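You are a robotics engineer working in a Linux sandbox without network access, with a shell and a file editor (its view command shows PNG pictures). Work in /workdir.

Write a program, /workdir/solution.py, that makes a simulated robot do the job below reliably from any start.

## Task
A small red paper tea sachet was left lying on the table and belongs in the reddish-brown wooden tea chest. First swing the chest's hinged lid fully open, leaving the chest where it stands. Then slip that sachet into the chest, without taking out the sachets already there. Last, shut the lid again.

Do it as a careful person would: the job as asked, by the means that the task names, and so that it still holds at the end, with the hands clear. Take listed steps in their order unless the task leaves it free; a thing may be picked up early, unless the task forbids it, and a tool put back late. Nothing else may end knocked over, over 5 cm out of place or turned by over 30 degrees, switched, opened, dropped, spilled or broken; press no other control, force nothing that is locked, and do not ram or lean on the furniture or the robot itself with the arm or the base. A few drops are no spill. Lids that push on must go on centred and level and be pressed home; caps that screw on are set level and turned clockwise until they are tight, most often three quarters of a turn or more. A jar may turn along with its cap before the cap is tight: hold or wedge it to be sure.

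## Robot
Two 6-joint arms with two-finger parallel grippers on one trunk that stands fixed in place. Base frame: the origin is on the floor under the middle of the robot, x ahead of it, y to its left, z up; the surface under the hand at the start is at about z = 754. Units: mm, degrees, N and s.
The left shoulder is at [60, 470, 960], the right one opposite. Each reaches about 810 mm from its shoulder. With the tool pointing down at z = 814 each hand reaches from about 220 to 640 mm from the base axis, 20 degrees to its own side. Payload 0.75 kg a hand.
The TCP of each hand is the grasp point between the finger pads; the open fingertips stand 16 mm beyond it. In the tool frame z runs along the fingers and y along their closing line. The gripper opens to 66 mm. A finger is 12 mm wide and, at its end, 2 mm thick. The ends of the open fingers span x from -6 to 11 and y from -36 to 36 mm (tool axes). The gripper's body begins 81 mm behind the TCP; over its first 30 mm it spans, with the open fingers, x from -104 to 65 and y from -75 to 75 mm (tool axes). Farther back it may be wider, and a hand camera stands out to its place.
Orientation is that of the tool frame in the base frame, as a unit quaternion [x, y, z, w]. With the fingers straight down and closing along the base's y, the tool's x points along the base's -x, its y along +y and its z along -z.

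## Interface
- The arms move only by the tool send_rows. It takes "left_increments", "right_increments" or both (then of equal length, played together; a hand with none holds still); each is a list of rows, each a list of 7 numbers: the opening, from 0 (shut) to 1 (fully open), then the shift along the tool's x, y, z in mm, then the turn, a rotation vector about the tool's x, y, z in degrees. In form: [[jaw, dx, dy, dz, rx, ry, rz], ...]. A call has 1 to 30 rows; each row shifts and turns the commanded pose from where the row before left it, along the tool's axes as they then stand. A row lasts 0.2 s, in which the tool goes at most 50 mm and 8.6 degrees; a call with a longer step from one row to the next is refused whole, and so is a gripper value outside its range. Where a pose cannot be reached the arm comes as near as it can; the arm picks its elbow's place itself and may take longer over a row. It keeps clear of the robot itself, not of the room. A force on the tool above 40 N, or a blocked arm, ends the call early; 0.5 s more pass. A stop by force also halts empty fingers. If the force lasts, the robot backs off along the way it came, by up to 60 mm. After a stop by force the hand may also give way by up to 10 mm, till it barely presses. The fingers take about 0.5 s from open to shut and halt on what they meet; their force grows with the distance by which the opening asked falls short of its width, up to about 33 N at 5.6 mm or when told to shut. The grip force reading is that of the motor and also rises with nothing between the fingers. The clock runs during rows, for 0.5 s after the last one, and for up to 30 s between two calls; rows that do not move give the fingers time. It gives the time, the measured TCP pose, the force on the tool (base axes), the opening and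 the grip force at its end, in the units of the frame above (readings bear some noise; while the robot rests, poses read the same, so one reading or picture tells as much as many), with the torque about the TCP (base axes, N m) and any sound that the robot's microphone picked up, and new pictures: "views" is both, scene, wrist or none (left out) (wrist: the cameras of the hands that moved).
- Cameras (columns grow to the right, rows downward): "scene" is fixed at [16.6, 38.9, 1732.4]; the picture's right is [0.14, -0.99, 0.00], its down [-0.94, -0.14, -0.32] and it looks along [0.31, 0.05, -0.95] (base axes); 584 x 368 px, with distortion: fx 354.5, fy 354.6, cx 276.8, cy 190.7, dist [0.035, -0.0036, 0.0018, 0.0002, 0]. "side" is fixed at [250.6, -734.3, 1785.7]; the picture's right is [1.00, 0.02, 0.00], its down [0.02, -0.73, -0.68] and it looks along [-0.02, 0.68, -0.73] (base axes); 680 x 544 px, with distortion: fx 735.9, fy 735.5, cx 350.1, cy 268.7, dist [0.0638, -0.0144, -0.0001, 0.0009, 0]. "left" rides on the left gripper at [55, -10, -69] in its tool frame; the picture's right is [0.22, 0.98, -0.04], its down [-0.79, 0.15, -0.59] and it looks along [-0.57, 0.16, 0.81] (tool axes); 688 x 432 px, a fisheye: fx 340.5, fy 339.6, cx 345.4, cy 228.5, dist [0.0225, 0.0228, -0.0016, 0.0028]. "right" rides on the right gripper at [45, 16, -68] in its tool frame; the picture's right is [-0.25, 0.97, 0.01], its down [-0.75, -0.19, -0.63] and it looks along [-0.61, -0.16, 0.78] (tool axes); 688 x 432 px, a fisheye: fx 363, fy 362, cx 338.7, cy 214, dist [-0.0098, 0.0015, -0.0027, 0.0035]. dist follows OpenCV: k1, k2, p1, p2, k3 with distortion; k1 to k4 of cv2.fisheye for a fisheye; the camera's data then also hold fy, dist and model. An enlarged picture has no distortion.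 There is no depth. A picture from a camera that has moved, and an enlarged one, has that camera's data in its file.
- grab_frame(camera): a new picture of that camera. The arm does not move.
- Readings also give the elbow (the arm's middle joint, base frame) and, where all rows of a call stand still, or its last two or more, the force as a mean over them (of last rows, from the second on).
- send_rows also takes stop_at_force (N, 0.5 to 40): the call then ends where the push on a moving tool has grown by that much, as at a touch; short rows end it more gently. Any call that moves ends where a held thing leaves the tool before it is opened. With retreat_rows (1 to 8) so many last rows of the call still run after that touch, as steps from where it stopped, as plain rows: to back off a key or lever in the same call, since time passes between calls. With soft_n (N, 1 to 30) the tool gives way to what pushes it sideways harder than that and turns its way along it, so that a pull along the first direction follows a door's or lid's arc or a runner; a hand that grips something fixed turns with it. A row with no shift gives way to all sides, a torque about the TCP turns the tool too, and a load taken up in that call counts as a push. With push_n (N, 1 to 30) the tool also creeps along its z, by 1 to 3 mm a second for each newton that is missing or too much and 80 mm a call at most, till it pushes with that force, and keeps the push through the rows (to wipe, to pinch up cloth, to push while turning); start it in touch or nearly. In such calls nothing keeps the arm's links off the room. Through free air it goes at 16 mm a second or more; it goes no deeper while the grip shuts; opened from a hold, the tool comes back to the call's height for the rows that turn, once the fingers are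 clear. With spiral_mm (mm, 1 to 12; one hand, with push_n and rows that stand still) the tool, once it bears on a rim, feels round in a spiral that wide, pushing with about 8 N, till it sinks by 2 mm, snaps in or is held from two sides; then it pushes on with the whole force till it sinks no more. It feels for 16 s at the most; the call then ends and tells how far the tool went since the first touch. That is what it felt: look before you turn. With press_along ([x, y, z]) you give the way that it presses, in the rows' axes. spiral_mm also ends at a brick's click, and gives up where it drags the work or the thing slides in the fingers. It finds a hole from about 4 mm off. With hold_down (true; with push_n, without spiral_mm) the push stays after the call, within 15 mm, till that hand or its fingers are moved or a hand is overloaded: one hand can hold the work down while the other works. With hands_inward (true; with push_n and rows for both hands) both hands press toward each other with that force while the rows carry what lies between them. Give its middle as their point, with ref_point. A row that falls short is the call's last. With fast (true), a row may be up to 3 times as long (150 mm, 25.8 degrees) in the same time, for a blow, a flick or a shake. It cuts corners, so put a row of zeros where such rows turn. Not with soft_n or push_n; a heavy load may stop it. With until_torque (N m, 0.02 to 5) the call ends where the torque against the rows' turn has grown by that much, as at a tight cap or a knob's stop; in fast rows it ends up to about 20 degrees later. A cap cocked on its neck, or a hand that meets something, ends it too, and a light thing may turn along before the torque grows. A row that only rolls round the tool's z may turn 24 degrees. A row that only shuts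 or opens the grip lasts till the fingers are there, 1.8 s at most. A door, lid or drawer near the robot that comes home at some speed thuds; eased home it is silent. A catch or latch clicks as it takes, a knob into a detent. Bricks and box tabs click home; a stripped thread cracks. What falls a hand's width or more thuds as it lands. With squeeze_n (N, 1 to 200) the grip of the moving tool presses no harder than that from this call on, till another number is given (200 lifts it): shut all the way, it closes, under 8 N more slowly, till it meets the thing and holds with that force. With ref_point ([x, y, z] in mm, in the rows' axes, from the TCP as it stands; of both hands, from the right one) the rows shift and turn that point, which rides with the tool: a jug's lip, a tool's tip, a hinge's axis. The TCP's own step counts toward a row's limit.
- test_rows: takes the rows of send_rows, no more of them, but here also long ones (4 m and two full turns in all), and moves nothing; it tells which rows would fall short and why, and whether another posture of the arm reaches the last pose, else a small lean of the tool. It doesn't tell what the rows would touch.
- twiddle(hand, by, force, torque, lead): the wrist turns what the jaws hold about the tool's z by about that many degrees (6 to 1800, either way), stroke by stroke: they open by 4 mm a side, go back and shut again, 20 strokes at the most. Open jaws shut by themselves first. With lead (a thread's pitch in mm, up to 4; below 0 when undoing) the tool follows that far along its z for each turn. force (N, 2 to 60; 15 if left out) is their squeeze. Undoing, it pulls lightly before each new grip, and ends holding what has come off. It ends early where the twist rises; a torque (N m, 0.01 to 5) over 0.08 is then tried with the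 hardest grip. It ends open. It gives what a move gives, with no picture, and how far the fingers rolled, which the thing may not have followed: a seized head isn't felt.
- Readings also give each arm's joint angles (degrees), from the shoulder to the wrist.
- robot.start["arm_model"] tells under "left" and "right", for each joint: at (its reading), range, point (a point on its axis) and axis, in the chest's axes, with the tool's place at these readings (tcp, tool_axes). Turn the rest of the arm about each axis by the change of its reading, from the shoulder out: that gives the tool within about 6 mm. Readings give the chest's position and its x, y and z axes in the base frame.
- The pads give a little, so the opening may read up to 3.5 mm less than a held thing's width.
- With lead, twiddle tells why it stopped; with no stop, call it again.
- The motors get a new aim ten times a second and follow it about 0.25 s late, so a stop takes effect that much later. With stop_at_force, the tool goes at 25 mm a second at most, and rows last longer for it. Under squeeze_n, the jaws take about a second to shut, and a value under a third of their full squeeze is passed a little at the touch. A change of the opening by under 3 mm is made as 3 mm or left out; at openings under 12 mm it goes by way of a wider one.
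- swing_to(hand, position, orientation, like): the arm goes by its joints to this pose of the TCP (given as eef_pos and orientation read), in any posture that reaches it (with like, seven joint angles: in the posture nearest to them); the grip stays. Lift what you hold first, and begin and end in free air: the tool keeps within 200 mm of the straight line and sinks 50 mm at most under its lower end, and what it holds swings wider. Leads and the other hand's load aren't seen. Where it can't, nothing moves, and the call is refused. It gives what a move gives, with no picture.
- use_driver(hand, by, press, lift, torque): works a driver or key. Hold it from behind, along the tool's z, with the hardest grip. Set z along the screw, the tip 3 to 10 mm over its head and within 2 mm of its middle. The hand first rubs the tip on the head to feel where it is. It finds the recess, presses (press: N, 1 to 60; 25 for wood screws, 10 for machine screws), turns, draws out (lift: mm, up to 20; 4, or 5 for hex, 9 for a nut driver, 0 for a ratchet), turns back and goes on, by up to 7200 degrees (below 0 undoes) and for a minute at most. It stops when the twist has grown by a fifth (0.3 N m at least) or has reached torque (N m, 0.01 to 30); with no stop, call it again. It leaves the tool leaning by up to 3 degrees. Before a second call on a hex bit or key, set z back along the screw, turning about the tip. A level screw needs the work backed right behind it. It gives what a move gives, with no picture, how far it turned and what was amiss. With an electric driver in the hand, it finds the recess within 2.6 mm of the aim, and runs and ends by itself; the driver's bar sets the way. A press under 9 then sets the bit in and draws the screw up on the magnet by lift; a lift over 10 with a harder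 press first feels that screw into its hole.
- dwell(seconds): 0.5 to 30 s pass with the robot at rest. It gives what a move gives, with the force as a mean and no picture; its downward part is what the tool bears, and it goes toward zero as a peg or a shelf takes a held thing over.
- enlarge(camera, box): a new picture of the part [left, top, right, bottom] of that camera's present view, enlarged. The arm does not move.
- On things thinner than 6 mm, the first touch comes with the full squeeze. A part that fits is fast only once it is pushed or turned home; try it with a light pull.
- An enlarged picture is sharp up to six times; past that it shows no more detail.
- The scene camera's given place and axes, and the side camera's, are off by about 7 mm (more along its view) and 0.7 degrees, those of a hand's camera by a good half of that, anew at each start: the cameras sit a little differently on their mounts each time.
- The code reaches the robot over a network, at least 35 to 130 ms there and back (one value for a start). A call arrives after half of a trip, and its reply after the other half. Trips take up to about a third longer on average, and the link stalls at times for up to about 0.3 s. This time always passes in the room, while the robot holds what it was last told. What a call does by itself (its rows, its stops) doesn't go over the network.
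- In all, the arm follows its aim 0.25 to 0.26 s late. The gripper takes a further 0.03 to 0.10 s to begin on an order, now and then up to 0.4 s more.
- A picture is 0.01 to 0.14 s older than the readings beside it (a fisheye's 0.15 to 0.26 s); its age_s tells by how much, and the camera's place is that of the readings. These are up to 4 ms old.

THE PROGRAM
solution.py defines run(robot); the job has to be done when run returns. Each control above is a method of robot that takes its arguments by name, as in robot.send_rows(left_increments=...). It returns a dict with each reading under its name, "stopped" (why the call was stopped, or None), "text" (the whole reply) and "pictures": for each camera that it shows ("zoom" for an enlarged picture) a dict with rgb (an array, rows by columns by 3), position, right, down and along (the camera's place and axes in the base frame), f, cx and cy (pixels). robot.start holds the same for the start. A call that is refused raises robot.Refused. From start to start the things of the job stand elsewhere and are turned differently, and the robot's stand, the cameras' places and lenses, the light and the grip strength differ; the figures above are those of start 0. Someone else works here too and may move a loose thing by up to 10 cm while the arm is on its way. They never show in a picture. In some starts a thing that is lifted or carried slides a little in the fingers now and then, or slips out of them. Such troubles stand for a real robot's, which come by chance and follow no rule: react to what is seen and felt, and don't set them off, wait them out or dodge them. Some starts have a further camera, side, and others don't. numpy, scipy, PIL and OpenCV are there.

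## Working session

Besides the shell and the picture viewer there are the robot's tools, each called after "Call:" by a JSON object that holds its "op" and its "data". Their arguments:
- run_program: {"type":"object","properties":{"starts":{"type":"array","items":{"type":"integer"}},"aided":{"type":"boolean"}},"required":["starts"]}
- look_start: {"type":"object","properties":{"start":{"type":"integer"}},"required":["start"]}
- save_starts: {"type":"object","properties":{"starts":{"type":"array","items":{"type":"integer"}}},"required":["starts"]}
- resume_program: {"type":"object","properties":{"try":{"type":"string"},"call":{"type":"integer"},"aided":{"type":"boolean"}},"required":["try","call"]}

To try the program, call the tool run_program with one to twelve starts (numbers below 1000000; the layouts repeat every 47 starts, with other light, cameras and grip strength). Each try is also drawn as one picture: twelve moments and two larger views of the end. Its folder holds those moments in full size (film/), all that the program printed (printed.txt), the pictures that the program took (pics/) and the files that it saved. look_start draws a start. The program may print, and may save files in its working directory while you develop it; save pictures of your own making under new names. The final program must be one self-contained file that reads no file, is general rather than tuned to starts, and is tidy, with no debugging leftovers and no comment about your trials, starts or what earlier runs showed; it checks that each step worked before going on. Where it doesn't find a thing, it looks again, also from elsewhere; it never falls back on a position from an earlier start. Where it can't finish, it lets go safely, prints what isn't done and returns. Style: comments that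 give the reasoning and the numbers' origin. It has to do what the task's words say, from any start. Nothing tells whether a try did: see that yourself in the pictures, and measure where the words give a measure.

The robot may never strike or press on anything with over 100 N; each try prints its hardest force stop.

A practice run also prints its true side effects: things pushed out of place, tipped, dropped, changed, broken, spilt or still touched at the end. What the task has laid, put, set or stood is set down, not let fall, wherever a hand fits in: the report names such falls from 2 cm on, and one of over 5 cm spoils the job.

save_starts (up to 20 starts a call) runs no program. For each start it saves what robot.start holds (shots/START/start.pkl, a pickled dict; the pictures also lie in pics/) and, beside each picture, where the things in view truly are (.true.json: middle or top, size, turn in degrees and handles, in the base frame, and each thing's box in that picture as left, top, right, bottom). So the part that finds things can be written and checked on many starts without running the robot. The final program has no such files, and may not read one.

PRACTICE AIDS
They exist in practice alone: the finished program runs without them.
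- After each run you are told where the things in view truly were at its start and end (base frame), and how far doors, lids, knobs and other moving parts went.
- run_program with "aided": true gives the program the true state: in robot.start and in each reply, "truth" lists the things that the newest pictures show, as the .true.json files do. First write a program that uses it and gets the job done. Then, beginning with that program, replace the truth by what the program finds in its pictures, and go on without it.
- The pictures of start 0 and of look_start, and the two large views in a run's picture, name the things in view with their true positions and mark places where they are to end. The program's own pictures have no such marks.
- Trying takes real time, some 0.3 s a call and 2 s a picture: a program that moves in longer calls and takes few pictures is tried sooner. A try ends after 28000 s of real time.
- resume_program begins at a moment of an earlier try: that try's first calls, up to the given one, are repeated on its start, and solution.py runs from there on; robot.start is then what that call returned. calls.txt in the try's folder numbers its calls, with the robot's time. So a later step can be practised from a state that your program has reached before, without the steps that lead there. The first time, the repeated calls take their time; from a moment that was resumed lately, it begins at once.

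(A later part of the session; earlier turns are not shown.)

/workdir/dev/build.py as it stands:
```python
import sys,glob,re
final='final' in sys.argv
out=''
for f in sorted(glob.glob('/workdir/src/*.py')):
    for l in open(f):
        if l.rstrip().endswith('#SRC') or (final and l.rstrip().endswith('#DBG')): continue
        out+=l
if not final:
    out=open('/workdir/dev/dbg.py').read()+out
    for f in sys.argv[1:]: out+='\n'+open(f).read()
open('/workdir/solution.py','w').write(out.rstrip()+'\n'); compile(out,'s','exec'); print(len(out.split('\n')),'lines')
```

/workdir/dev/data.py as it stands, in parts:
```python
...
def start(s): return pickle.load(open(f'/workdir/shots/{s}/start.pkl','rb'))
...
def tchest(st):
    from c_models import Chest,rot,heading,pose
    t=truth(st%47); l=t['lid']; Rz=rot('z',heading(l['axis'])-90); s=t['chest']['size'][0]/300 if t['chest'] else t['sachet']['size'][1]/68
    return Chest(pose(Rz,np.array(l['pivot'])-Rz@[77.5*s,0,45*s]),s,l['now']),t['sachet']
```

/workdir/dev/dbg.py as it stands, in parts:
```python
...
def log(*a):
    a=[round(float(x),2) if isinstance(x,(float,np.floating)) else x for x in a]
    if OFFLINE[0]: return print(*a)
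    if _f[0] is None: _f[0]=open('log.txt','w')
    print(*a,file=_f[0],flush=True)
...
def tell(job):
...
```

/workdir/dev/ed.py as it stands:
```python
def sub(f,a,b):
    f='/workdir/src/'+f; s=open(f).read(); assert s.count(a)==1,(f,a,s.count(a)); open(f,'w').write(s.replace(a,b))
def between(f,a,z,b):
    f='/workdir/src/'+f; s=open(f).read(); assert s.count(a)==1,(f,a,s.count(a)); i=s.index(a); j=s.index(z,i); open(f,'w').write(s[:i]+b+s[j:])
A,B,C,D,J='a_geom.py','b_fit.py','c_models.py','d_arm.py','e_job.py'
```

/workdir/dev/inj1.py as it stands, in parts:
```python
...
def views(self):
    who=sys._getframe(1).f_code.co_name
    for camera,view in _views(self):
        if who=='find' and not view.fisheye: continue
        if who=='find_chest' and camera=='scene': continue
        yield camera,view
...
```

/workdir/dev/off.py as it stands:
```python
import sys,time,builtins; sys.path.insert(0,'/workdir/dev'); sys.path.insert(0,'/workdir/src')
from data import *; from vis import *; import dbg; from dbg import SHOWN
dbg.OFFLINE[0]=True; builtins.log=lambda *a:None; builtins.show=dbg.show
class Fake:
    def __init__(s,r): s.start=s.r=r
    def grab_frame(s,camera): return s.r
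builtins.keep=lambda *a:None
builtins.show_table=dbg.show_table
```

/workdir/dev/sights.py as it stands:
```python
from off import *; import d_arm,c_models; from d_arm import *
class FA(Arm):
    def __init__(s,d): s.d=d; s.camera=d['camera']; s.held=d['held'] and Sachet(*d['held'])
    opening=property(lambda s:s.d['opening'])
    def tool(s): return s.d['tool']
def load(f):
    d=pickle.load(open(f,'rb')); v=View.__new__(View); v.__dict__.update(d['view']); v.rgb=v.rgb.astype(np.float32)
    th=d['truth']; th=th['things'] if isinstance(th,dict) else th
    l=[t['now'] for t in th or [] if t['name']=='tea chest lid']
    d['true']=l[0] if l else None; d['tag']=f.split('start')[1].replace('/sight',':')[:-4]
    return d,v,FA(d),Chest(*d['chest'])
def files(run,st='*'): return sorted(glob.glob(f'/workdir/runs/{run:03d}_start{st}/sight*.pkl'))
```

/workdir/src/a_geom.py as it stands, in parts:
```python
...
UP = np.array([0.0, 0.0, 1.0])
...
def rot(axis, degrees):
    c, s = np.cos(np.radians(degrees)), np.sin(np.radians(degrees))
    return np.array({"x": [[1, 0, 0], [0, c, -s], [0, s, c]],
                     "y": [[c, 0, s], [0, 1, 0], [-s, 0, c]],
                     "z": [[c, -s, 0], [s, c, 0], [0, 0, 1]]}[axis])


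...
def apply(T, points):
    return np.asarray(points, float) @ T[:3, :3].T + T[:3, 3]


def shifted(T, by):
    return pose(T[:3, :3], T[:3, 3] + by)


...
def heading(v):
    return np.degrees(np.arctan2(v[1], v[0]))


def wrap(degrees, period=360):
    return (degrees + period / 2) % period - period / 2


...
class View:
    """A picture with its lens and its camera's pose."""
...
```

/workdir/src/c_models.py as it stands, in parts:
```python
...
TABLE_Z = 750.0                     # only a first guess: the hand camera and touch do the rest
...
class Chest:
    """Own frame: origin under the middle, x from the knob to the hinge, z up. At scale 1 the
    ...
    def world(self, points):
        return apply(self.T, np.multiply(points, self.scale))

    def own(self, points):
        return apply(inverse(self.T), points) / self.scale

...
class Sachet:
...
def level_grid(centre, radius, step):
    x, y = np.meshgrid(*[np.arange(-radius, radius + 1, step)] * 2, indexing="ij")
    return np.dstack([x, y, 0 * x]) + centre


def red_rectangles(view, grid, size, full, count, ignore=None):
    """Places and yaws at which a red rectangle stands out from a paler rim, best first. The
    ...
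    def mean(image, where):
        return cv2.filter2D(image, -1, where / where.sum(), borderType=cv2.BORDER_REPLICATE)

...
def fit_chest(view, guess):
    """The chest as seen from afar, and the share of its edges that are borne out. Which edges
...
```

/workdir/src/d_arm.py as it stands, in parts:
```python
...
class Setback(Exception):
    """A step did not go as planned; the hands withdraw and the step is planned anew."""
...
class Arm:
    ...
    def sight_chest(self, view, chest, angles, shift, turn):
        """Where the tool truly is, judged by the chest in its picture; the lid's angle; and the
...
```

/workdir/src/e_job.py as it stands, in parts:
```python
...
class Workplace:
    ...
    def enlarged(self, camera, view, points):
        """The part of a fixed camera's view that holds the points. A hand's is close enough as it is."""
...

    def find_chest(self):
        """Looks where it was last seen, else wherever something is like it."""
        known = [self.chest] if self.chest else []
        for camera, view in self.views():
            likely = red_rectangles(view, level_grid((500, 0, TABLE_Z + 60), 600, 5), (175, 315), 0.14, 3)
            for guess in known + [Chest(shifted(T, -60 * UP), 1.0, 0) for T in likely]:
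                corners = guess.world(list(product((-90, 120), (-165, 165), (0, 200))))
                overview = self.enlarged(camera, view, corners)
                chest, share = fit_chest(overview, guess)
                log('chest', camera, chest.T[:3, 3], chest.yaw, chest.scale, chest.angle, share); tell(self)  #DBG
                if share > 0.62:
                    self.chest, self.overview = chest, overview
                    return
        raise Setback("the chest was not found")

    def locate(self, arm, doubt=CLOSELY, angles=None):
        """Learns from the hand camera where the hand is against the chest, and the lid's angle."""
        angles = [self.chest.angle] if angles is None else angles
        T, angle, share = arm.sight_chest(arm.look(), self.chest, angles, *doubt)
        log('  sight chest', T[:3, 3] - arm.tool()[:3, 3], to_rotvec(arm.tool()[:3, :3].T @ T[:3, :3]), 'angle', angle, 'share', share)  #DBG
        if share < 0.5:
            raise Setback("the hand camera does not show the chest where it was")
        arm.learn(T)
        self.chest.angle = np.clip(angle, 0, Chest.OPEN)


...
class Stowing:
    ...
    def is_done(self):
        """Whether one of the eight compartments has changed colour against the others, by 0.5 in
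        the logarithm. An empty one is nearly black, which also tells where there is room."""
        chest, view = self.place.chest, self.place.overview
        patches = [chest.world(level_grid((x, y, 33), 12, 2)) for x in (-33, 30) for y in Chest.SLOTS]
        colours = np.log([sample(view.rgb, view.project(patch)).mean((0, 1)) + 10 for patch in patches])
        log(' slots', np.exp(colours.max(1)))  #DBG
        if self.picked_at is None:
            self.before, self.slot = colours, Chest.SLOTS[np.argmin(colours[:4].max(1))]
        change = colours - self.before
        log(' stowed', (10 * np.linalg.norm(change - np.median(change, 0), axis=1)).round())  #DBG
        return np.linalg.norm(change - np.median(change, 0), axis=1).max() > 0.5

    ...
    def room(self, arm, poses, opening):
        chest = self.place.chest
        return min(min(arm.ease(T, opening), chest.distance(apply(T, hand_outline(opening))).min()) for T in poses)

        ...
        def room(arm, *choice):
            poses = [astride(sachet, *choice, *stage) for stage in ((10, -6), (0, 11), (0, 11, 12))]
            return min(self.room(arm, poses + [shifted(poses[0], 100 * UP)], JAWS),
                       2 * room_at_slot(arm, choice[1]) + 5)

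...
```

```bash
cd /workdir && cat runs/01[6-9]_start*/log.txt runs/02[0-3]_start*/log.txt | grep "^chest scene" | awk '{print $NF}' | sort | uniq -c | awk '{printf "%s:%s ", $2,$1}'; cd dev; cat > t_sh.py <<'E'
from off import *; from e_job import *
o=[]
for st in range(int(sys.argv[1]),60,2):
    v=View(start(st)['pictures']['scene']); c,ts=tchest(st); r=[]
    for T in red_rectangles(v, level_grid((500, 0, TABLE_Z + 60), 600, 5), (175, 315), 0.14, 3):
        ch,sh=fit_chest(v,Chest(shifted(T,-60*UP),1.0,0)); r.append(('T' if np.linalg.norm((ch.T-c.T)[:2,3])<45 else 'f')+'%.0f'%(100*sh))
    o.append('%d:'%st+','.join(r))
print(*o)
E
(python3 t_sh.py 0 > /tmp/p1 & python3 t_sh.py 1 > /tmp/p2; wait); cat /tmp/p1 /tmp/p2
```

```text
0.65:1 0.66:1 0.7:1 0.71:2 0.72:10 0.73:3 0.74:3 0.75:4 0.76:8 0.77:13 0.78:13 0.79:15 0.8:24 0.81:24 0.82:42 0.83:17 0.84:23 0.85:22 0.86:13 0.87:5 0.88:7 0.89:5 0.9:7 0:T72,f30,f31 2:T69,f63,f27 4:T72,f43,f54 6:T61,f27,f49 8:T70,f40,f38 10:T69,f36,f36 12:T75,f35,f14 14:T72,f23,f19 16:T81,f26,f41 18:T81,f49,f44 20:T74,f44,f31 22:T83,f26,f33 24:T78,f52,f19 26:T59,f30,f29 28:T72,f29,f26 30:T66,f55,f57 32:T78,f55,f29 34:T73,f50,f36 36:T70,f39,f33 38:T75,f22,f37 40:T67,f0,f16 42:T74,f48,f22 44:T65,f38,f55 46:T78,f30,f51 48:T72,f52,f37 50:T82,f52,f36 52:T72,f39,f36 54:T73,f22,f30 56:T86,f31,f13 58:T71,f34,f30
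1:T78,f51,f37 3:T75,f27,f29 5:T64,f47,f29 7:T64,f26,f28 9:T75,f43,f28 11:T72,f43,f39 13:T87,f56,f36 15:T64,f68,f27 17:T88,f53,f50 19:T80,f54,f48 21:T74,f57,f44 23:f44,f27,f42 25:T76,f34,f24 27:T66,f43,f32 29:T67,f40,f0 31:T69,f36,f21 33:T68,f40,f41 35:T77,f38,f13 37:T72,f61,f10 39:T83,f50,f39 41:T70,f39,f33 43:T75,f51,f38 45:T73,f18,f42 47:f49,T70,f14 49:T73,f41,f30 51:T67,f41,f44 53:T68,f23,f17 55:T68,f39,f38 57:T63,f30,f31 59:T70,f58,f41
```

```bash
cd /workdir/dev && python3 - <<'E'
from ed import *
between(J,"    def find_chest(self):","    def locate(",'''    def find_chest(self):
        """Looks where it was last seen, then wherever something is like it. The chest bears out
        0.6 to 0.9 of the model's edges, other things less."""
        known = [self.chest] if self.chest else []
        for camera, view in self.views():
            likely = red_rectangles(view, level_grid((500, 0, TABLE_Z + 60), 600, 5), (175, 315), 0.14, 3)
            best = least = 0.55 if known else 0.62
            for guess in known + [Chest(shifted(T, -60 * UP), 1.0, 0) for T in likely]:
                corners = guess.world(list(product((-90, 120), (-165, 165), (0, 200))))
                overview = self.enlarged(camera, view, corners)
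                chest, share = fit_chest(overview, guess)
                log('chest', camera, chest.T[:3, 3], chest.yaw, chest.scale, chest.angle, share); tell(self)  #DBG
                if share > best:
                    best, self.chest, self.overview = share, chest, overview
                if share > 0.7:
                    break
            if best > least:
                return
        raise Setback("the chest was not found")

''')
sub(J,"""        the logarithm. An empty one is nearly black, which also tells where there is room.\"\"\"""","""        the logarithm. The first look tells where there is room: bare wood is dark, most in blue.\"\"\"""")
sub(J,"""            self.before, self.slot = colours, Chest.SLOTS[np.argmin(colours[:4].max(1))]""","""            self.before = colours
            self.slot = Chest.SLOTS[np.argmin((colours[:4] + (0, 0, 0.4)).max(1))]""")
E
cd ..; python3 dev/build.py; grep -n -A4 -B12 STOP runs/023_start1/log.txt | cut -c1-200
```

```text
1487 lines
163-   [fit24]
164-  sight chest [-8.2 -1.1  0.6] [3.  0.3 1.6] angle 92.07 share 0.68
165- knob miss [-2.8  0.8  7.3]
166-   TRUTH chest moved [-3. -2.  0.  0.] lid 91.8 sachet [417.0, 114.0, 772.0] -83.0 35 58.0
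167-  move l 156.5 [514.2 237.7 969.4] err [ 0.2 -0.9 -1.9] [ 0.2  0.2 -0.1] F [1.7, 0.1, -7.2] op 44.7 q [ 45.  18. 109. -90.  46. 119.]
168-  move l 157.7 [536.7 241.1 958.8] err [ 0.7 -0.8 -0.8] [ 0.3  0.  -0.2] F [-10.6, 7.0, 2.2] op 44.7 q [ 42.  21. 106. -92.  44. 119.]
169-   [fit25]
170-  sight chest [-0.1 -1.2 -0.4] [ 0.1  0.9 -0. ] angle 91.97 share 0.75
171- knob miss [-0.8  1.1 -1.2]
172-   TRUTH chest moved [-3. -2.  0.  0.] lid 91.9 sachet [417.0, 114.0, 772.0] -83.0 35 58.0
173-  grip 160.6 0 {'squeeze_n': 25} 9.6 24.1
174- gripped 9.99
175:STOP stopped in row 10 (left hand): the held thing left the tool; the commanded pose is now the measured one ['clock: 163.3', "left joints allow a turn about the tool's z of: [300.0, -40.0]", 'sto
176-  grip 164.6 45 {} 45.0 0.0
177-  move l 165.6 [405.3 227.  956.7] err [4.5 1.  7. ] [-0.1 -0.3 -1.3] F [7.8, -10.8, -6.6] op 45.0 q [ 59.  10. 124. -89.  58. 132.]
178-  move l 167.8 [ 299.9  212.1 1006.8] err [ 4.2  0.4 10.3] [ 1.4 -0.7 -0.6] F [0.4, -2.4, -8.7] op 66.0 q [ 58.  -5. 108. -22.  69.  73.]
179-   [fit26]
```

Call:
{"op": "run_program", "data": {"starts": [49,51,61,62,64,67,69,71,75,77,78,79], "aided": true}}

```text
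start 49: the program ran to its end; ended at 208 s after 193 calls; force stops 0; side effects: none; picture: runs/024_start49/film.png
truly, at the start (base frame, mm): tea chest lid middle [484.0, 72.0, 819.0], turned to -0.0 degrees (shut 0.0, open 92.0); tea sachet middle [331.0, 55.0, 748.0], turned -168.0 degrees; tea chest middle [484.0, 72.0, 769.0], turned -83.0 degrees; napkin middle [223.0, -314.0, 747.0], its own corners [[281.0, -225.0, 746.0], [280.0, -226.0, 748.0], [253.0, -413.0, 747.0], [255.0, -413.0, 746.0]], 52% lying open; fork middle [343.0, -322.0, 752.0], turned -113.0 degrees; bread plate middle [512.0, -276.0, 756.0], turned 126.0 degrees
truly, at the end (base frame, mm): tea chest lid middle [488.0, 69.0, 819.0], turned to -0.0 degrees (shut 0.0, open 92.0); tea sachet middle [462.0, -46.0, 774.0], turned -82.0 degrees; fork middle [343.0, -322.0, 752.0], turned -113.0 degrees; napkin middle [223.0, -314.0, 747.0], its own corners [[281.0, -225.0, 746.0], [280.0, -226.0, 748.0], [253.0, -413.0, 747.0], [255.0, -413.0, 746.0]], 52% lying open; bread plate middle [512.0, -276.0, 756.0], turned 126.0 degrees
truly, parts that move: tea chest lid turns from 0 (shut) to 92 (open) degrees: -0 at the start, -0 to 92 on the way, -0 at the end
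Done: the sachet is in the chest and the lid is shut.

start 51: the program ran to its end; ended at 183 s after 177 calls; force stops 0; side effects: none; picture: runs/024_start51/film.png
truly, at the start (base frame, mm): tea chest lid middle [482.0, 236.0, 837.0], turned to 14.9 degrees (shut 0.0, open 92.0); tea sachet middle [330.0, 90.0, 743.0], turned 70.0 degrees; fork middle [416.0, -282.0, 747.0], turned -38.0 degrees; tea sachet middle [391.0, 333.0, 779.0], turned -76.0 degrees; tea sachet middle [410.0, 257.0, 779.0], turned -76.0 degrees; napkin middle [277.0, -254.0, 741.0], its own corners [[323.0, -157.0, 741.0], [322.0, -158.0, 742.0], [321.0, -347.0, 742.0], [323.0, -347.0, 741.0]], 52% lying open; tea sachet middle [429.0, 184.0, 779.0], turned -76.0 degrees; tea chest middle [472.0, 234.0, 764.0], turned -76.0 degrees; teaspoon middle [655.0, -286.0, 744.0], turned -108.0 degrees; bread plate middle [567.0, -198.0, 751.0], turned 123.0 degrees
truly, at the end (base frame, mm): tea chest lid middle [473.0, 232.0, 817.0], turned to -0.0 degrees (shut 0.0, open 92.0); tea sachet middle [458.0, 109.0, 770.0], turned 103.0 degrees; tea sachet middle [394.0, 332.0, 779.0], turned -77.0 degrees; napkin middle [277.0, -254.0, 741.0], its own corners [[323.0, -157.0, 741.0], [322.0, -158.0, 742.0], [321.0, -347.0, 742.0], [323.0, -347.0, 741.0]], 52% lying open; tea sachet middle [412.0, 256.0, 779.0], turned -77.0 degrees; fork middle [416.0, -282.0, 747.0], turned -38.0 degrees; tea sachet middle [429.0, 183.0, 779.0], turned -77.0 degrees; tea chest middle [474.0, 232.0, 764.0], turned -77.0 degrees
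truly, parts that move: tea chest lid turns from 0 (shut) to 92 (open) degrees: 14.9 at the start, -0 to 92 on the way, -0 at the end
Done: the sachet is in the chest and the lid is shut.

start 61: the program ran to its end; ended at 210 s after 193 calls; force stops 0; side effects: none; picture: runs/024_start61/film.png
truly, at the start (base frame, mm): tea chest lid middle [463.0, 73.0, 849.0], turned to 17.3 degrees (shut 0.0, open 92.0); tea sachet middle [323.0, -34.0, 754.0], turned -3.0 degrees; tea sachet middle [404.0, 28.0, 789.0], turned -83.0 degrees; tea sachet middle [394.0, 102.0, 789.0], turned -83.0 degrees; tea sachet middle [384.0, 177.0, 789.0], turned -83.0 degrees; tea sachet middle [391.0, 178.0, 789.0], turned -83.0 degrees; tea sachet middle [397.0, 178.0, 789.0], turned -83.0 degrees; tea sachet middle [403.0, 178.0, 789.0], turned -83.0 degrees; tea sachet middle [409.0, 180.0, 789.0], turned -83.0 degrees; tea chest middle [452.0, 72.0, 775.0], turned -83.0 degrees; fork middle [333.0, -299.0, 757.0], turned -67.0 degrees; napkin middle [218.0, -334.0, 752.0], its own corners [[273.0, -243.0, 752.0], [272.0, -244.0, 753.0], [252.0, -432.0, 753.0], [254.0, -431.0, 752.0]], 52% lying open
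truly, at the end (base frame, mm): tea chest lid middle [452.0, 70.0, 826.0], turned to -0.0 degrees (shut 0.0, open 92.0); tea sachet middle [422.0, -48.0, 780.0], turned -84.0 degrees; napkin middle [218.0, -334.0, 752.0], its own corners [[273.0, -243.0, 752.0], [272.0, -244.0, 753.0], [252.0, -432.0, 753.0], [254.0, -431.0, 752.0]], 52% lying open; fork middle [333.0, -299.0, 757.0], turned -67.0 degrees; bread plate middle [507.0, -386.0, 762.0], turned 83.0 degrees; tea sachet middle [386.0, 177.0, 789.0], turned -84.0 degrees; tea sachet middle [392.0, 178.0, 789.0], turned -84.0 degrees; tea sachet middle [398.0, 177.0, 789.0], turned -84.0 degrees; tea sachet middle [405.0, 178.0, 789.0], turned -84.0 degrees; tea sachet middle [411.0, 180.0, 789.0], turned -84.0 degrees
truly, parts that move: tea chest lid turns from 0 (shut) to 92 (open) degrees: 17.3 at the start, -0 to 92 on the way, -0 at the end
Done: the sachet is in the chest and the lid is shut.

start 62: the program ran to its end; ended at 203 s after 177 calls; force stops 0; side effects: none; picture: runs/024_start62/film.png
truly, at the start (base frame, mm): tea chest lid middle [484.0, 74.0, 847.0], turned to 13.4 degrees (shut 0.0, open 92.0); tea sachet middle [232.0, -26.0, 758.0], turned 62.0 degrees; tea sachet middle [424.0, 35.0, 793.0], turned -88.0 degrees; tea sachet middle [419.0, 184.0, 793.0], turned -88.0 degrees; tea sachet middle [425.0, 184.0, 793.0], turned -88.0 degrees; tea sachet middle [431.0, 183.0, 793.0], turned -88.0 degrees; tea sachet middle [437.0, 183.0, 793.0], turned -88.0 degrees; tea sachet middle [443.0, 185.0, 793.0], turned -88.0 degrees; tea sachet middle [422.0, 109.0, 793.0], turned -88.0 degrees; tea sachet middle [449.0, 184.0, 793.0], turned -88.0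 degrees; tea chest middle [475.0, 74.0, 779.0], turned -88.0 degrees; napkin middle [251.0, -347.0, 756.0], its own corners [[303.0, -254.0, 756.0], [302.0, -255.0, 757.0], [289.0, -443.0, 757.0], [291.0, -443.0, 756.0]], 52% lying open
truly, at the end (base frame, mm): tea chest lid middle [468.0, 72.0, 829.0], turned to -0.0 degrees (shut 0.0, open 92.0); tea sachet middle [434.0, -42.0, 784.0], turned 93.0 degrees; fork middle [370.0, -368.0, 762.0], turned -104.0 degrees; napkin middle [251.0, -347.0, 756.0], its own corners [[303.0, -254.0, 756.0], [302.0, -255.0, 757.0], [289.0, -443.0, 757.0], [291.0, -443.0, 756.0]], 52% lying open; bread plate middle [534.0, -407.0, 766.0], turned 80.0 degrees; tea sachet middle [410.0, 181.0, 793.0], turned -87.0 degrees; tea sachet middle [415.0, 181.0, 792.0], turned -87.0 degrees; tea sachet middle [421.0, 181.0, 792.0], turned -87.0 degrees; tea sachet middle [427.0, 181.0, 792.0], turned -87.0 degrees; tea sachet middle [433.0, 182.0, 792.0], turned -87.0 degrees; tea sachet middle [439.0, 182.0, 792.0], turned -87.0 degrees
truly, parts that move: tea chest lid turns from 0 (shut) to 92 (open) degrees: 13.4 at the start, -0 to 92 on the way, -0 at the end
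Done: the sachet is in the chest and the lid is shut.

start 64: the program ran to its end; ended at 232 s after 215 calls; force stops 0; side effects: none; picture: runs/024_start64/film.png
truly, at the start (base frame, mm): tea chest lid middle [474.0, 217.0, 817.0], turned to -0.0 degrees (shut 0.0, open 92.0); tea sachet middle [253.0, 76.0, 750.0], turned 56.0 degrees; tea chest middle [474.0, 217.0, 769.0], turned -93.0 degrees; napkin middle [241.0, -316.0, 748.0], its own corners [[295.0, -224.0, 748.0], [294.0, -225.0, 749.0], [276.0, -413.0, 749.0], [278.0, -413.0, 748.0]], 52% lying open
truly, at the end (base frame, mm): tea chest lid middle [469.0, 216.0, 817.0], turned to -0.0 degrees (shut 0.0, open 92.0); tea sachet middle [426.0, 110.0, 774.0], turned 88.0 degrees; napkin middle [241.0, -316.0, 748.0], its own corners [[295.0, -224.0, 748.0], [294.0, -225.0, 749.0], [276.0, -413.0, 749.0], [278.0, -413.0, 748.0]], 52% lying open; fork middle [373.0, -314.0, 754.0], turned -82.0 degrees; tea chest middle [469.0, 216.0, 769.0], turned -92.0 degrees; bread plate middle [536.0, -290.0, 758.0], turned 63.0 degrees
truly, parts that move: tea chest lid turns from 0 (shut) to 92 (open) degrees: -0 at the start, -0 to 92 on the way, -0 at the end
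Setback while trying to shut the lid: the hand camera does not show the chest where it was
Done: the sachet is in the chest and the lid is shut.

start 67: the program ran to its end; ended at 192 s after 181 calls; force stops 0; side effects: none; picture: runs/024_start67/film.png
truly, at the start (base frame, mm): tea chest lid middle [466.0, 135.0, 821.0], turned to -0.0 degrees (shut 0.0, open 92.0); tea sachet middle [301.0, 66.0, 753.0], turned -58.0 degrees; tea chest middle [466.0, 135.0, 773.0], turned -88.0 degrees; fork middle [379.0, -328.0, 757.0], turned -107.0 degrees
truly, at the end (base frame, mm): tea chest lid middle [459.0, 135.0, 821.0], turned to -0.0 degrees (shut 0.0, open 92.0); tea sachet middle [425.0, 27.0, 778.0], turned -87.0 degrees; napkin middle [207.0, -357.0, 751.0], its own corners [[265.0, -268.0, 751.0], [264.0, -269.0, 752.0], [238.0, -456.0, 752.0], [240.0, -456.0, 751.0]], 52% lying open; fork middle [379.0, -328.0, 757.0], turned -107.0 degrees; bread plate middle [492.0, -422.0, 761.0], turned 102.0 degrees
truly, parts that move: tea chest lid turns from 0 (shut) to 92 (open) degrees: -0 at the start, -0 to 92 on the way, -0 at the end
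Done: the sachet is in the chest and the lid is shut.

start 69: the program ran to its end; ended at 187 s after 179 calls; force stops 0; side effects: none; picture: runs/024_start69/film.png
truly, at the start (base frame, mm): tea chest lid middle [536.0, 131.0, 831.0], turned to 11.9 degrees (shut 0.0, open 92.0); tea sachet middle [287.0, -41.0, 748.0], turned 90.0 degrees; tea sachet middle [454.0, 221.0, 781.0], turned -76.0 degrees; tea sachet middle [488.0, 83.0, 781.0], turned -76.0 degrees; tea sachet middle [471.0, 151.0, 781.0], turned -76.0 degrees; napkin middle [277.0, -299.0, 746.0], its own corners [[333.0, -209.0, 746.0], [332.0, -210.0, 747.0], [309.0, -397.0, 747.0], [312.0, -397.0, 746.0]], 52% lying open; fork middle [432.0, -274.0, 751.0], turned -105.0 degrees; tea chest middle [529.0, 129.0, 767.0], turned -76.0 degrees
truly, at the end (base frame, mm): tea chest lid middle [521.0, 127.0, 816.0], turned to -0.0 degrees (shut 0.0, open 92.0); tea sachet middle [512.0, 14.0, 772.0], turned 106.0 degrees; napkin middle [277.0, -299.0, 746.0], its own corners [[333.0, -209.0, 746.0], [332.0, -210.0, 747.0], [309.0, -397.0, 747.0], [312.0, -397.0, 746.0]], 52% lying open; fork middle [432.0, -274.0, 751.0], turned -105.0 degrees
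truly, parts that move: tea chest lid turns from 0 (shut) to 92 (open) degrees: 11.9 at the start, -0 to 92 on the way, -0 at the end
Done: the sachet is in the chest and the lid is shut.

start 71: the program ran to its end; ended at 206 s after 177 calls; force stops 0; side effects: none; picture: runs/024_start71/film.png
truly, at the start (base frame, mm): tea chest lid middle [479.0, 213.0, 827.0], turned to -0.0 degrees (shut 0.0, open 92.0); tea sachet middle [332.0, 15.0, 758.0], turned 148.0 degrees; fork middle [413.0, -250.0, 762.0], turned -100.0 degrees; napkin middle [292.0, -267.0, 756.0], its own corners [[338.0, -171.0, 756.0], [337.0, -172.0, 757.0], [335.0, -361.0, 757.0], [337.0, -361.0, 756.0]], 52% lying open; bread plate middle [544.0, -215.0, 766.0], turned 70.0 degrees
truly, at the end (base frame, mm): tea chest lid middle [485.0, 213.0, 827.0], turned to -0.0 degrees (shut 0.0, open 92.0); tea sachet middle [488.0, 92.0, 783.0], turned 110.0 degrees; napkin middle [292.0, -267.0, 756.0], its own corners [[338.0, -171.0, 756.0], [337.0, -172.0, 757.0], [335.0, -361.0, 757.0], [337.0, -361.0, 756.0]], 52% lying open; fork middle [413.0, -250.0, 762.0], turned -100.0 degrees; tea chest middle [486.0, 213.0, 778.0], turned -70.0 degrees
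truly, parts that move: tea chest lid turns from 0 (shut) to 92 (open) degrees: -0 at the start, -0 to 92 on the way, -0 at the end
Done: the sachet is in the chest and the lid is shut.

start 75: the program ran to its end; ended at 231 s after 209 calls; force stops 0; side effects: none; picture: runs/024_start75/film.png
truly, at the start (base frame, mm): tea chest lid middle [433.0, 245.0, 837.0], turned to 11.6 degrees (shut 0.0, open 92.0); tea sachet middle [230.0, 131.0, 754.0], turned -63.0 degrees; bread plate middle [501.0, -334.0, 762.0], turned 81.0 degrees; fork middle [380.0, -276.0, 758.0], turned -111.0 degrees; napkin middle [237.0, -312.0, 752.0], its own corners [[283.0, -216.0, 752.0], [282.0, -217.0, 753.0], [281.0, -406.0, 753.0], [283.0, -405.0, 752.0]], 52% lying open; teaspoon middle [640.0, -337.0, 755.0], turned -106.0 degrees; tea sachet middle [373.0, 350.0, 787.0], turned -88.0 degrees; tea sachet middle [375.0, 278.0, 787.0], turned -88.0 degrees; tea sachet middle [378.0, 208.0, 787.0], turned -88.0 degrees; tea chest middle [427.0, 245.0, 773.0], turned -88.0 degrees
truly, at the end (base frame, mm): tea chest lid middle [432.0, 247.0, 822.0], turned to -0.0 degrees (shut 0.0, open 92.0); tea sachet middle [395.0, 137.0, 778.0], turned -88.0 degrees; tea sachet middle [380.0, 352.0, 788.0], turned -88.0 degrees; tea sachet middle [381.0, 281.0, 788.0], turned -88.0 degrees; napkin middle [237.0, -312.0, 752.0], its own corners [[283.0, -216.0, 752.0], [282.0, -217.0, 753.0], [281.0, -406.0, 753.0], [283.0, -405.0, 752.0]], 52% lying open; fork middle [380.0, -276.0, 758.0], turned -111.0 degrees; tea sachet middle [383.0, 211.0, 788.0], turned -88.0 degrees; tea chest middle [433.0, 247.0, 773.0], turned -88.0 degrees; bread plate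 middle [501.0, -334.0, 762.0], turned 81.0 degrees
truly, parts that move: tea chest lid turns from 0 (shut) to 92 (open) degrees: 11.6 at the start, -0 to 92 on the way, -0 at the end
Setback while trying to shut the lid: the hand camera does not show the chest where it was
Done: the sachet is in the chest and the lid is shut.

start 77: the program ran to its end; ended at 192 s after 177 calls; force stops 0; side effects: none; picture: runs/024_start77/film.png
truly, at the start (base frame, mm): tea chest lid middle [468.0, 7.0, 818.0], turned to -0.0 degrees (shut 0.0, open 92.0); tea sachet middle [298.0, -41.0, 752.0], turned 35.0 degrees; napkin middle [289.0, -362.0, 750.0], its own corners [[344.0, -272.0, 750.0], [343.0, -273.0, 751.0], [322.0, -460.0, 751.0], [325.0, -460.0, 750.0]], 52% lying open; fork middle [408.0, -340.0, 756.0], turned -65.0 degrees; tea chest middle [468.0, 7.0, 771.0], turned -105.0 degrees; bread plate middle [557.0, -334.0, 760.0], turned 114.0 degrees
truly, at the end (base frame, mm): tea chest lid middle [475.0, 2.0, 818.0], turned to -0.0 degrees (shut 0.0, open 92.0); tea sachet middle [412.0, -90.0, 776.0], turned 77.0 degrees; napkin middle [289.0, -362.0, 750.0], its own corners [[344.0, -272.0, 750.0], [343.0, -273.0, 751.0], [322.0, -460.0, 751.0], [325.0, -460.0, 750.0]], 52% lying open; fork middle [408.0, -340.0, 756.0], turned -65.0 degrees; bread plate middle [557.0, -334.0, 760.0], turned 114.0 degrees
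truly, parts that move: tea chest lid turns from 0 (shut) to 92 (open) degrees: -0 at the start, -0 to 91.6 on the way, -0 at the end
Done: the sachet is in the chest and the lid is shut.

start 78: the program ran to its end; ended at 211 s after 193 calls; force stops 0; side effects: none; picture: runs/024_start78/film.png
truly, at the start (base frame, mm): tea chest lid middle [453.0, 53.0, 830.0], turned to 9.6 degrees (shut 0.0, open 92.0); tea sachet middle [320.0, -24.0, 749.0], turned -152.0 degrees; tea sachet middle [373.0, 144.0, 782.0], turned -76.0 degrees; tea sachet middle [390.0, 74.0, 782.0], turned -76.0 degrees; tea sachet middle [407.0, 6.0, 782.0], turned -76.0 degrees; fork middle [373.0, -278.0, 752.0], turned -101.0 degrees; tea chest middle [448.0, 52.0, 768.0], turned -76.0 degrees; napkin middle [272.0, -317.0, 747.0], its own corners [[314.0, -220.0, 747.0], [314.0, -221.0, 748.0], [318.0, -409.0, 748.0], [320.0, -409.0, 747.0]], 52% lying open; bread plate middle [517.0, -289.0, 757.0], turned 104.0 degrees
truly, at the end (base frame, mm): tea chest lid middle [449.0, 48.0, 817.0], turned to -0.0 degrees (shut 0.0, open 92.0); tea sachet middle [436.0, -66.0, 773.0], turned 104.0 degrees; napkin middle [272.0, -317.0, 747.0], its own corners [[314.0, -220.0, 747.0], [314.0, -221.0, 748.0], [318.0, -409.0, 748.0], [320.0, -409.0, 747.0]], 52% lying open; fork middle [373.0, -278.0, 752.0], turned -101.0 degrees; bread plate middle [517.0, -289.0, 757.0], turned 104.0 degrees; tea sachet middle [374.0, 140.0, 782.0], turned -76.0 degrees
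truly, parts that move: tea chest lid turns from 0 (shut) to 92 (open) degrees: 9.6 at the start, -0 to 92 on the way, -0 at the end
Done: the sachet is in the chest and the lid is shut.

start 79: the program ran to its end; ended at 231 s after 209 calls; force stops 0; side effects: none; picture: runs/024_start79/film.png
truly, at the start (base frame, mm): tea chest lid middle [474.0, 240.0, 820.0], turned to -0.0 degrees (shut 0.0, open 92.0); tea sachet middle [318.0, 186.0, 755.0], turned 101.0 degrees; fork middle [431.0, -273.0, 759.0], turned -116.0 degrees; napkin middle [289.0, -324.0, 753.0], its own corners [[333.0, -227.0, 753.0], [333.0, -228.0, 754.0], [334.0, -417.0, 754.0], [336.0, -417.0, 753.0]], 52% lying open; bread plate middle [580.0, -353.0, 763.0], turned 86.0 degrees; tea chest middle [474.0, 240.0, 774.0], turned -85.0 degrees; teaspoon middle [707.0, -318.0, 756.0], turned -71.0 degrees
truly, at the end (base frame, mm): tea chest lid middle [481.0, 246.0, 820.0], turned to -0.0 degrees (shut 0.0, open 92.0); tea sachet middle [452.0, 136.0, 778.0], turned 95.0 degrees; napkin middle [289.0, -324.0, 753.0], its own corners [[333.0, -227.0, 753.0], [333.0, -228.0, 754.0], [334.0, -417.0, 754.0], [336.0, -417.0, 753.0]], 52% lying open; fork middle [431.0, -273.0, 759.0], turned -116.0 degrees; tea chest middle [481.0, 246.0, 774.0], turned -85.0 degrees
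truly, parts that move: tea chest lid turns from 0 (shut) to 92 (open) degrees: -0 at the start, -0 to 92 on the way, -0 at the end
Setback while trying to shut the lid: the hand camera does not show the chest where it was
Done: the sachet is in the chest and the lid is shut.
```

```bash
cd /workdir && dev/sm 24
```

```text
49: SC0 <0> k g13 <46> <75> <92> SC91 SC91 pick:r4 slid pick:r11 a0.3 H89 H78 H76 H76 low9 SC92 in37/2 SC92 <92> k g11 <42> <0> SC0 | sh 0.62 0.87 l.85 r.7 r.73 r.78 t 204 [3. -3. 0. 0.] lid -0.0 sachet [462.0, -46.0, 774.0] -82.0 35 61.0
51: SC16 <16> k g14 <48> <74> <92> SC93 SC93 pick:l23 a0.3 H90 H77 H84 H73 low12 SC93 in13/2 SC93 <92> k g13 <44> <0> SC1 | sh 0.61 0.89 l.82 r.82 t 179 [1. -3. 0. -0.6] lid -0.0 sachet [458.0, 109.0, 770.0] 103.0 35 64.0
61: SC19 <17> k g13 <47> <78> <92> SC91 SC91 pick:r-2 slid pick:r16 a-0.4 H85 H81 H82 H62 low14 SC91 in34/1 SC91 <92> k g11 <43> <0> SC13 | sh 0.58 0.89 l.81 r.78 r.79 r.8 t 206 [0. -3. 0. -1.1] lid -0.0 sachet [422.0, -48.0, 780.0] -84.0 35 63.0
62: SC15 <14> k g13 <45> <76> <92> SC94 SC94 pick:l8 a-0.1 H77 H75 H83 H87 low14 SC94 in20/0 SC94 <92> k g11 <46> <0> SC2 | sh 0.59 0.88 l.81 r.86 t 198 [-7. 0. 0. 1.7] lid -0.0 sachet [434.0, -42.0, 784.0] 93.0 35 62.0
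64: SC0 <0> k g11 <49> <79> <92> SC92 SC93 pick:l15 a-0.3 H87 H73 H81 H53 low10 SC93 in18/2 SC93 <92> !!the hand camera does not show the chest where it was!! SC92 <92> k k g11 <42> <0> SC1 | sh 0.0 0.83 l.87 r.84 t 228 [-5. 1. 0. 1.1] lid -0.0 sachet [426.0, 110.0, 774.0] 88.0 35 58.0
67: SC12(0.68) SC0(0.38) SC13(0.29) <0> k g14 <46> <75> <92> SC92 SC92 pick:l22 a0.0 H82 H84 H81 H58 low9 SC92 in39/4 SC92 <92> k g11 <46> <0> SC0 | sh 0.55 0.89 l.83 r.69 r.74 r.69 t 188 [-8. 2. 0. 1.1] lid -0.0 sachet [425.0, 27.0, 778.0] -87.0 35 59.0
69: SC1 <13> k g13 <47> <77> <92> SC92 SC92 pick:r21 a-0.5 H93 H88 H87 H48 low12 SC92 in36/6 SC92 <92> k g11 <48> <0> SC3(0.69) SC3 | sh 0.66 0.86 l.81 r.73 r.79 r.89 t 182 [-8. 0. 0. 1.8] lid -0.0 sachet [512.0, 14.0, 772.0] 106.0 35 59.0
71: SC0 <0> k g11 <48> <78> <92> SC93 SC93 pick:l15 a0.2 H86 H73 H73 H73 low10 SC93 in18/1 SC93 <92> k g11 <44> <0> SC0 | sh 0.63 0.91 l.83 r.78 r.74 r.76 t 202 [6. -1. 0. 0.] lid -0.0 sachet [488.0, 92.0, 783.0] 110.0 36 60.0
75: SC2 <12> k g13 <48> <78> <92> SC91 SC93 pick:l10 a-0.3 H80 H70 H74 H85 low25 SC91 in38/3 SC92 <92> !!the hand camera does not show the chest where it was!! SC92 <92> k g10 STOP(stopped in row 10 (left hand): the held thing left the ) <46> <0> SC9 | sh 0.0 0.9 l.83 r.79 r.81 t 228 [6. 1. 0. -0.6] lid -0.0 sachet [395.0, 137.0, 778.0] -88.0 34 59.0
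77: SC6 <0> k g13 <44> <74> <92> SC90 SC90 pick:r20 a-0.8 H91 H80 H79 H61 low11 SC90 in18/1 SC90 <92> k g13 <45> <0> SC4 | sh 0.64 0.91 l.83 r.86 t 188 [7. -3. 0. 1.8] lid -0.0 sachet [412.0, -90.0, 776.0] 77.0 34 58.0
78: SC11 <9> k g13 <47> <74> <92> SC93 SC93 pick:r1 slid pick:r10 a0.6 H88 H85 H89 H59 low14 SC93 in21/1 SC93 <92> k g11 <46> <0> SC0 | sh 0.62 0.9 l.83 r.85 t 207 [2. -3. 0. 0.6] lid -0.0 sachet [436.0, -66.0, 773.0] 104.0 35 60.0
79: SC4 <0> k g11 <49> <77> <92> SC92 SC92 pick:l32 a-0.0 H92 H80 H83 H67 low11 SC91 in24/1 SC91 <92> !!the hand camera does not show the chest where it was!! SC92 <92> k g11 STOP(stopped in row 10 (left hand): the held thing left the ) <43> <0> SC0 | sh 0.0 0.88 l.82 r.85 t 226 [8. 6. 0. 0.6] lid -0.0 sachet [452.0, 136.0, 778.0] 95.0 34 56.0
```

```bash
cd /workdir && for s in 64 75 79; do grep -B3 SETBACK runs/024_start$s/log.txt | cut -c1-160; done; grep -A18 -m1 "plan put_in" runs/024_start75/log.txt | cut -c1-170;  grep -A18 -m1 "plan put_in" runs/021_start6/log.txt | grep -E "HELD|placed" | cut -c1-170
```

```text
  swing r 155.8 [ 267.  -440.9 1073.9] [ 3.3  1.6 -3. ] [  8. -27. 114.   0.  94.   7.] None
 let go
   TRUTH chest moved [ 1.  -4.   0.  -0.6] lid 92.0 sachet [432.0, 109.0, 775.0] 86.0 37 58.0
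SETBACK the hand camera does not show the chest where it was
  swing r 157.0 [ 276.9 -454.7 1077.3] [ 3.5  2.  -4.9] [  6. -25. 112.  -2.  94.   4.] None
 let go
   TRUTH chest moved [ 3.  -7.   0.  -1.7] lid 92.0 sachet [395.0, 131.0, 780.0] -89.0 38 59.0
SETBACK the hand camera does not show the chest where it was
  swing r 156.4 [ 273.4 -460.1 1083.2] [ 4.   1.7 -4.5] [  2. -26. 112.   1.  95.   2.] None
 let go
   TRUTH chest moved [0. 0. 0. 0.] lid 92.0 sachet [448.0, 131.0, 780.0] 95.0 38 56.0
SETBACK the hand camera does not show the chest where it was
plan put_in left 34.6 (58, False, 0, 0)
  move l 104.6 [294.2 249.5 895.1] err [ 0.2 -0.9  0.6] [ 0.   0.2 -0. ] F [9.3, -10.4, -1.7] op 57.1 q [ 54.  -2. 130. -28.  42.  78.]
   [fit14]
 HELD [20.7  1.1 23.7] [-0.1  0.2  0.2 -0.2 -1.6 -0.3] 0.59 0.7 57.1
   TRUTH chest moved [ 3.  -4.   0.  -1.7] lid 92.0 sachet [297.0, 240.0, 866.0] -89.0 45 59.0
   [fit15]
  sight chest [-0.1 -3.8 -2.6] [-1.6 -1.5  0.3] angle 92.11 share 0.59
  move l 110.3 [401.9 141.  885.2] err [-1.   0.4 -3. ] [0.2 0.1 0.2] F [-9.4, 12.0, 1.8] op 57.1 q [ 53.  22. 102. -38.  44.  84.]
   [fit16]
 HELD [20.3  0.8 23.9] [ 0.3 -0.2 -0.6  0.3 -0.2 -0.4] 0.66 0.74 57.1
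   TRUTH chest moved [ 3.  -4.   0.  -1.7] lid 92.0
   [fit17]
  sight chest [-8.5  7.2  5.6] [4.  1.  0.6] angle 91.76 share 0.66
  move l 116.0 [401.9 141.  820.2] err [ 0.7 -0.5  1.3] [ 0.1 -0.   0.6] F [2.6, -3.1, 7.1] op 57.1 q [ 54.  33.  98. -45.  43.  94.]
 placed [ 0.7 -0.5  1.3]
   [fit18]
 HELD [21.   1.1 15.5] [ 2.5 -0.3  0.6 -4.2 19.6 -0.5] 0.29 0.85 56.8
   TRUTH chest moved [ 3.  -4.   0.  -1.7] lid 92.0 sachet [414.0, 130.0, 794.0] -89.0 35 59.0
 lowest 24.65
 HELD [10.9 -0.7 17.2] [-0.3  0.1 -0.5 -0.2 -3.6 -1.3] 0.45 0.84 56.4
 HELD [12.5 -0.6 16.9] [-1.7  0.1  0.8 -0.6 -2.9 -0.5] 0.64 0.78 56.4
 placed [ 0.8 -0.1  0.2]
 HELD [ 8.5 -0.5 15.7] [ 2.9  0.  -0.7 -0.2 13.9 -1.2] 0.07 0.82 56.4
```

```bash
cd /workdir/dev; for s in 64 75 79; do grep -B1 "share 0.0$" ../runs/024_start$s/log.txt | cut -c1-160; done; cat > t_s5.py <<'E'
from sights import *
E=[]
for run in map(int,sys.argv[1:]):
  for f in files(run):
    d,v,a,c=load(f)
    if not d['held'] or d['shift']>6: continue
    th=d['truth']; th=th['things'] if isinstance(th,dict) else th
    lid=[t for t in th if t['name']=='tea chest lid']; sa=[t for t in th if t['name']=='tea sachet' and t['centre'][2]>815]
    if not lid or not sa: continue
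    lid=lid[0]; ax=np.array(lid['axis']); yaw=heading(ax)+90; yaw=c.yaw+wrap(yaw-c.yaw,180)
    true=rot('z',-yaw)@(np.array(sa[0]['centre'])-lid['pivot'])
    def err(T): return (c.own(apply(T,a.held.centre))-Chest.HINGE)*c.scale-true
    r=[err(a.tool())]+[err(a.sight_chest(v,c,[92],*p)[0]) for p in ((5,1.5),(2,.6))]
    E.append(np.ravel(r)); print(run,d['tag'],*[x.round().astype(int) for x in r])
print(np.mean(E,0),np.std(E,0),np.abs(E).max(0))
E
python3 t_s5.py 22 24
```

```text
   [fit22]
  sight chest [ 1.8 -5.7 -5.9] [-1.8 -3.  -0.2] angle 94.61 share 0.0
   [fit22]
  sight chest [ 1.8 -5.7 -6.5] [-1.7 -2.4 -0.3] angle 94.29 share 0.0
   [fit22]
  sight chest [ 1.1  3.1 -6.2] [-0.4 -3.8 -0. ] angle 95.85 share 0.0
22 13:11 [3 0 0] [1 1 1] [1 1 0]
22 18:11 [0 1 0] [2 1 1] [2 0 1]
22 19:11 [ 2  1 -1] [2 2 2] [3 1 1]
22 25:11 [ 1  1 -2] [1 4 0] [1 3 0]
22 26:11 [-2 -8 -2] [-1  1  0] [ 1 -1 -2]
22 29:11 [4 3 1] [14 -3  4] [13 -1  3]
22 3:11 [-5  4  0] [-3 -1  2] [-4  0  2]
22 35:11 [-2 -1  0] [-1  2  0] [-1  2  0]
22 40:11 [ 4  1 -1] [1 1 0] [1 1 0]
22 44:11 [ 0  2 -1] [-2  1  1] [-2  1  0]
22 46:11 [-5  2  3] [-2 -1  3] [-3 -1  2]
22 9:19 [-1  1  2] [2 0 3] [2 1 3]
24 49:11 [-1  1 -1] [ 1 -2  0] [ 1 -2  0]
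24 51:11 [ 4  1 -4] [2 2 0] [ 2  2 -1]
24 61:11 [-3  0  0] [-1  0  1] [-1 -1  1]
24 62:11 [ 2  3 -1] [ 0  2 -1] [ 0  2 -1]
24 64:11 [-1  1  1] [-1 -1  0] [-1 -1  0]
24 67:11 [-1  0  0] [0 1 0] [0 1 0]
24 69:11 [ 5 -3  0] [ 3 -1  0] [ 4 -1  0]
24 71:11 [5 3 4] [-1  3  3] [2 1 3]
24 75:11 [-4 -2 -1] [-13   4   4] [-10   0   0]
24 77:11 [0 2 3] [0 0 3] [-1  1  1]
24 78:11 [5 0 3] [3 0 2] [3 0 2]
24 79:11 [ 0  0 -1] [-1  2  1] [-1  2  0]
[ 0.3  0.5 -0.   0.3  0.7  1.3  0.5  0.5  0.6] [3.  2.3 1.8 4.2 1.8 1.4 3.7 1.4 1.3] [ 5.2  7.8  4.2 14.1  4.2  4.5 12.5  3.3  3.2]
```

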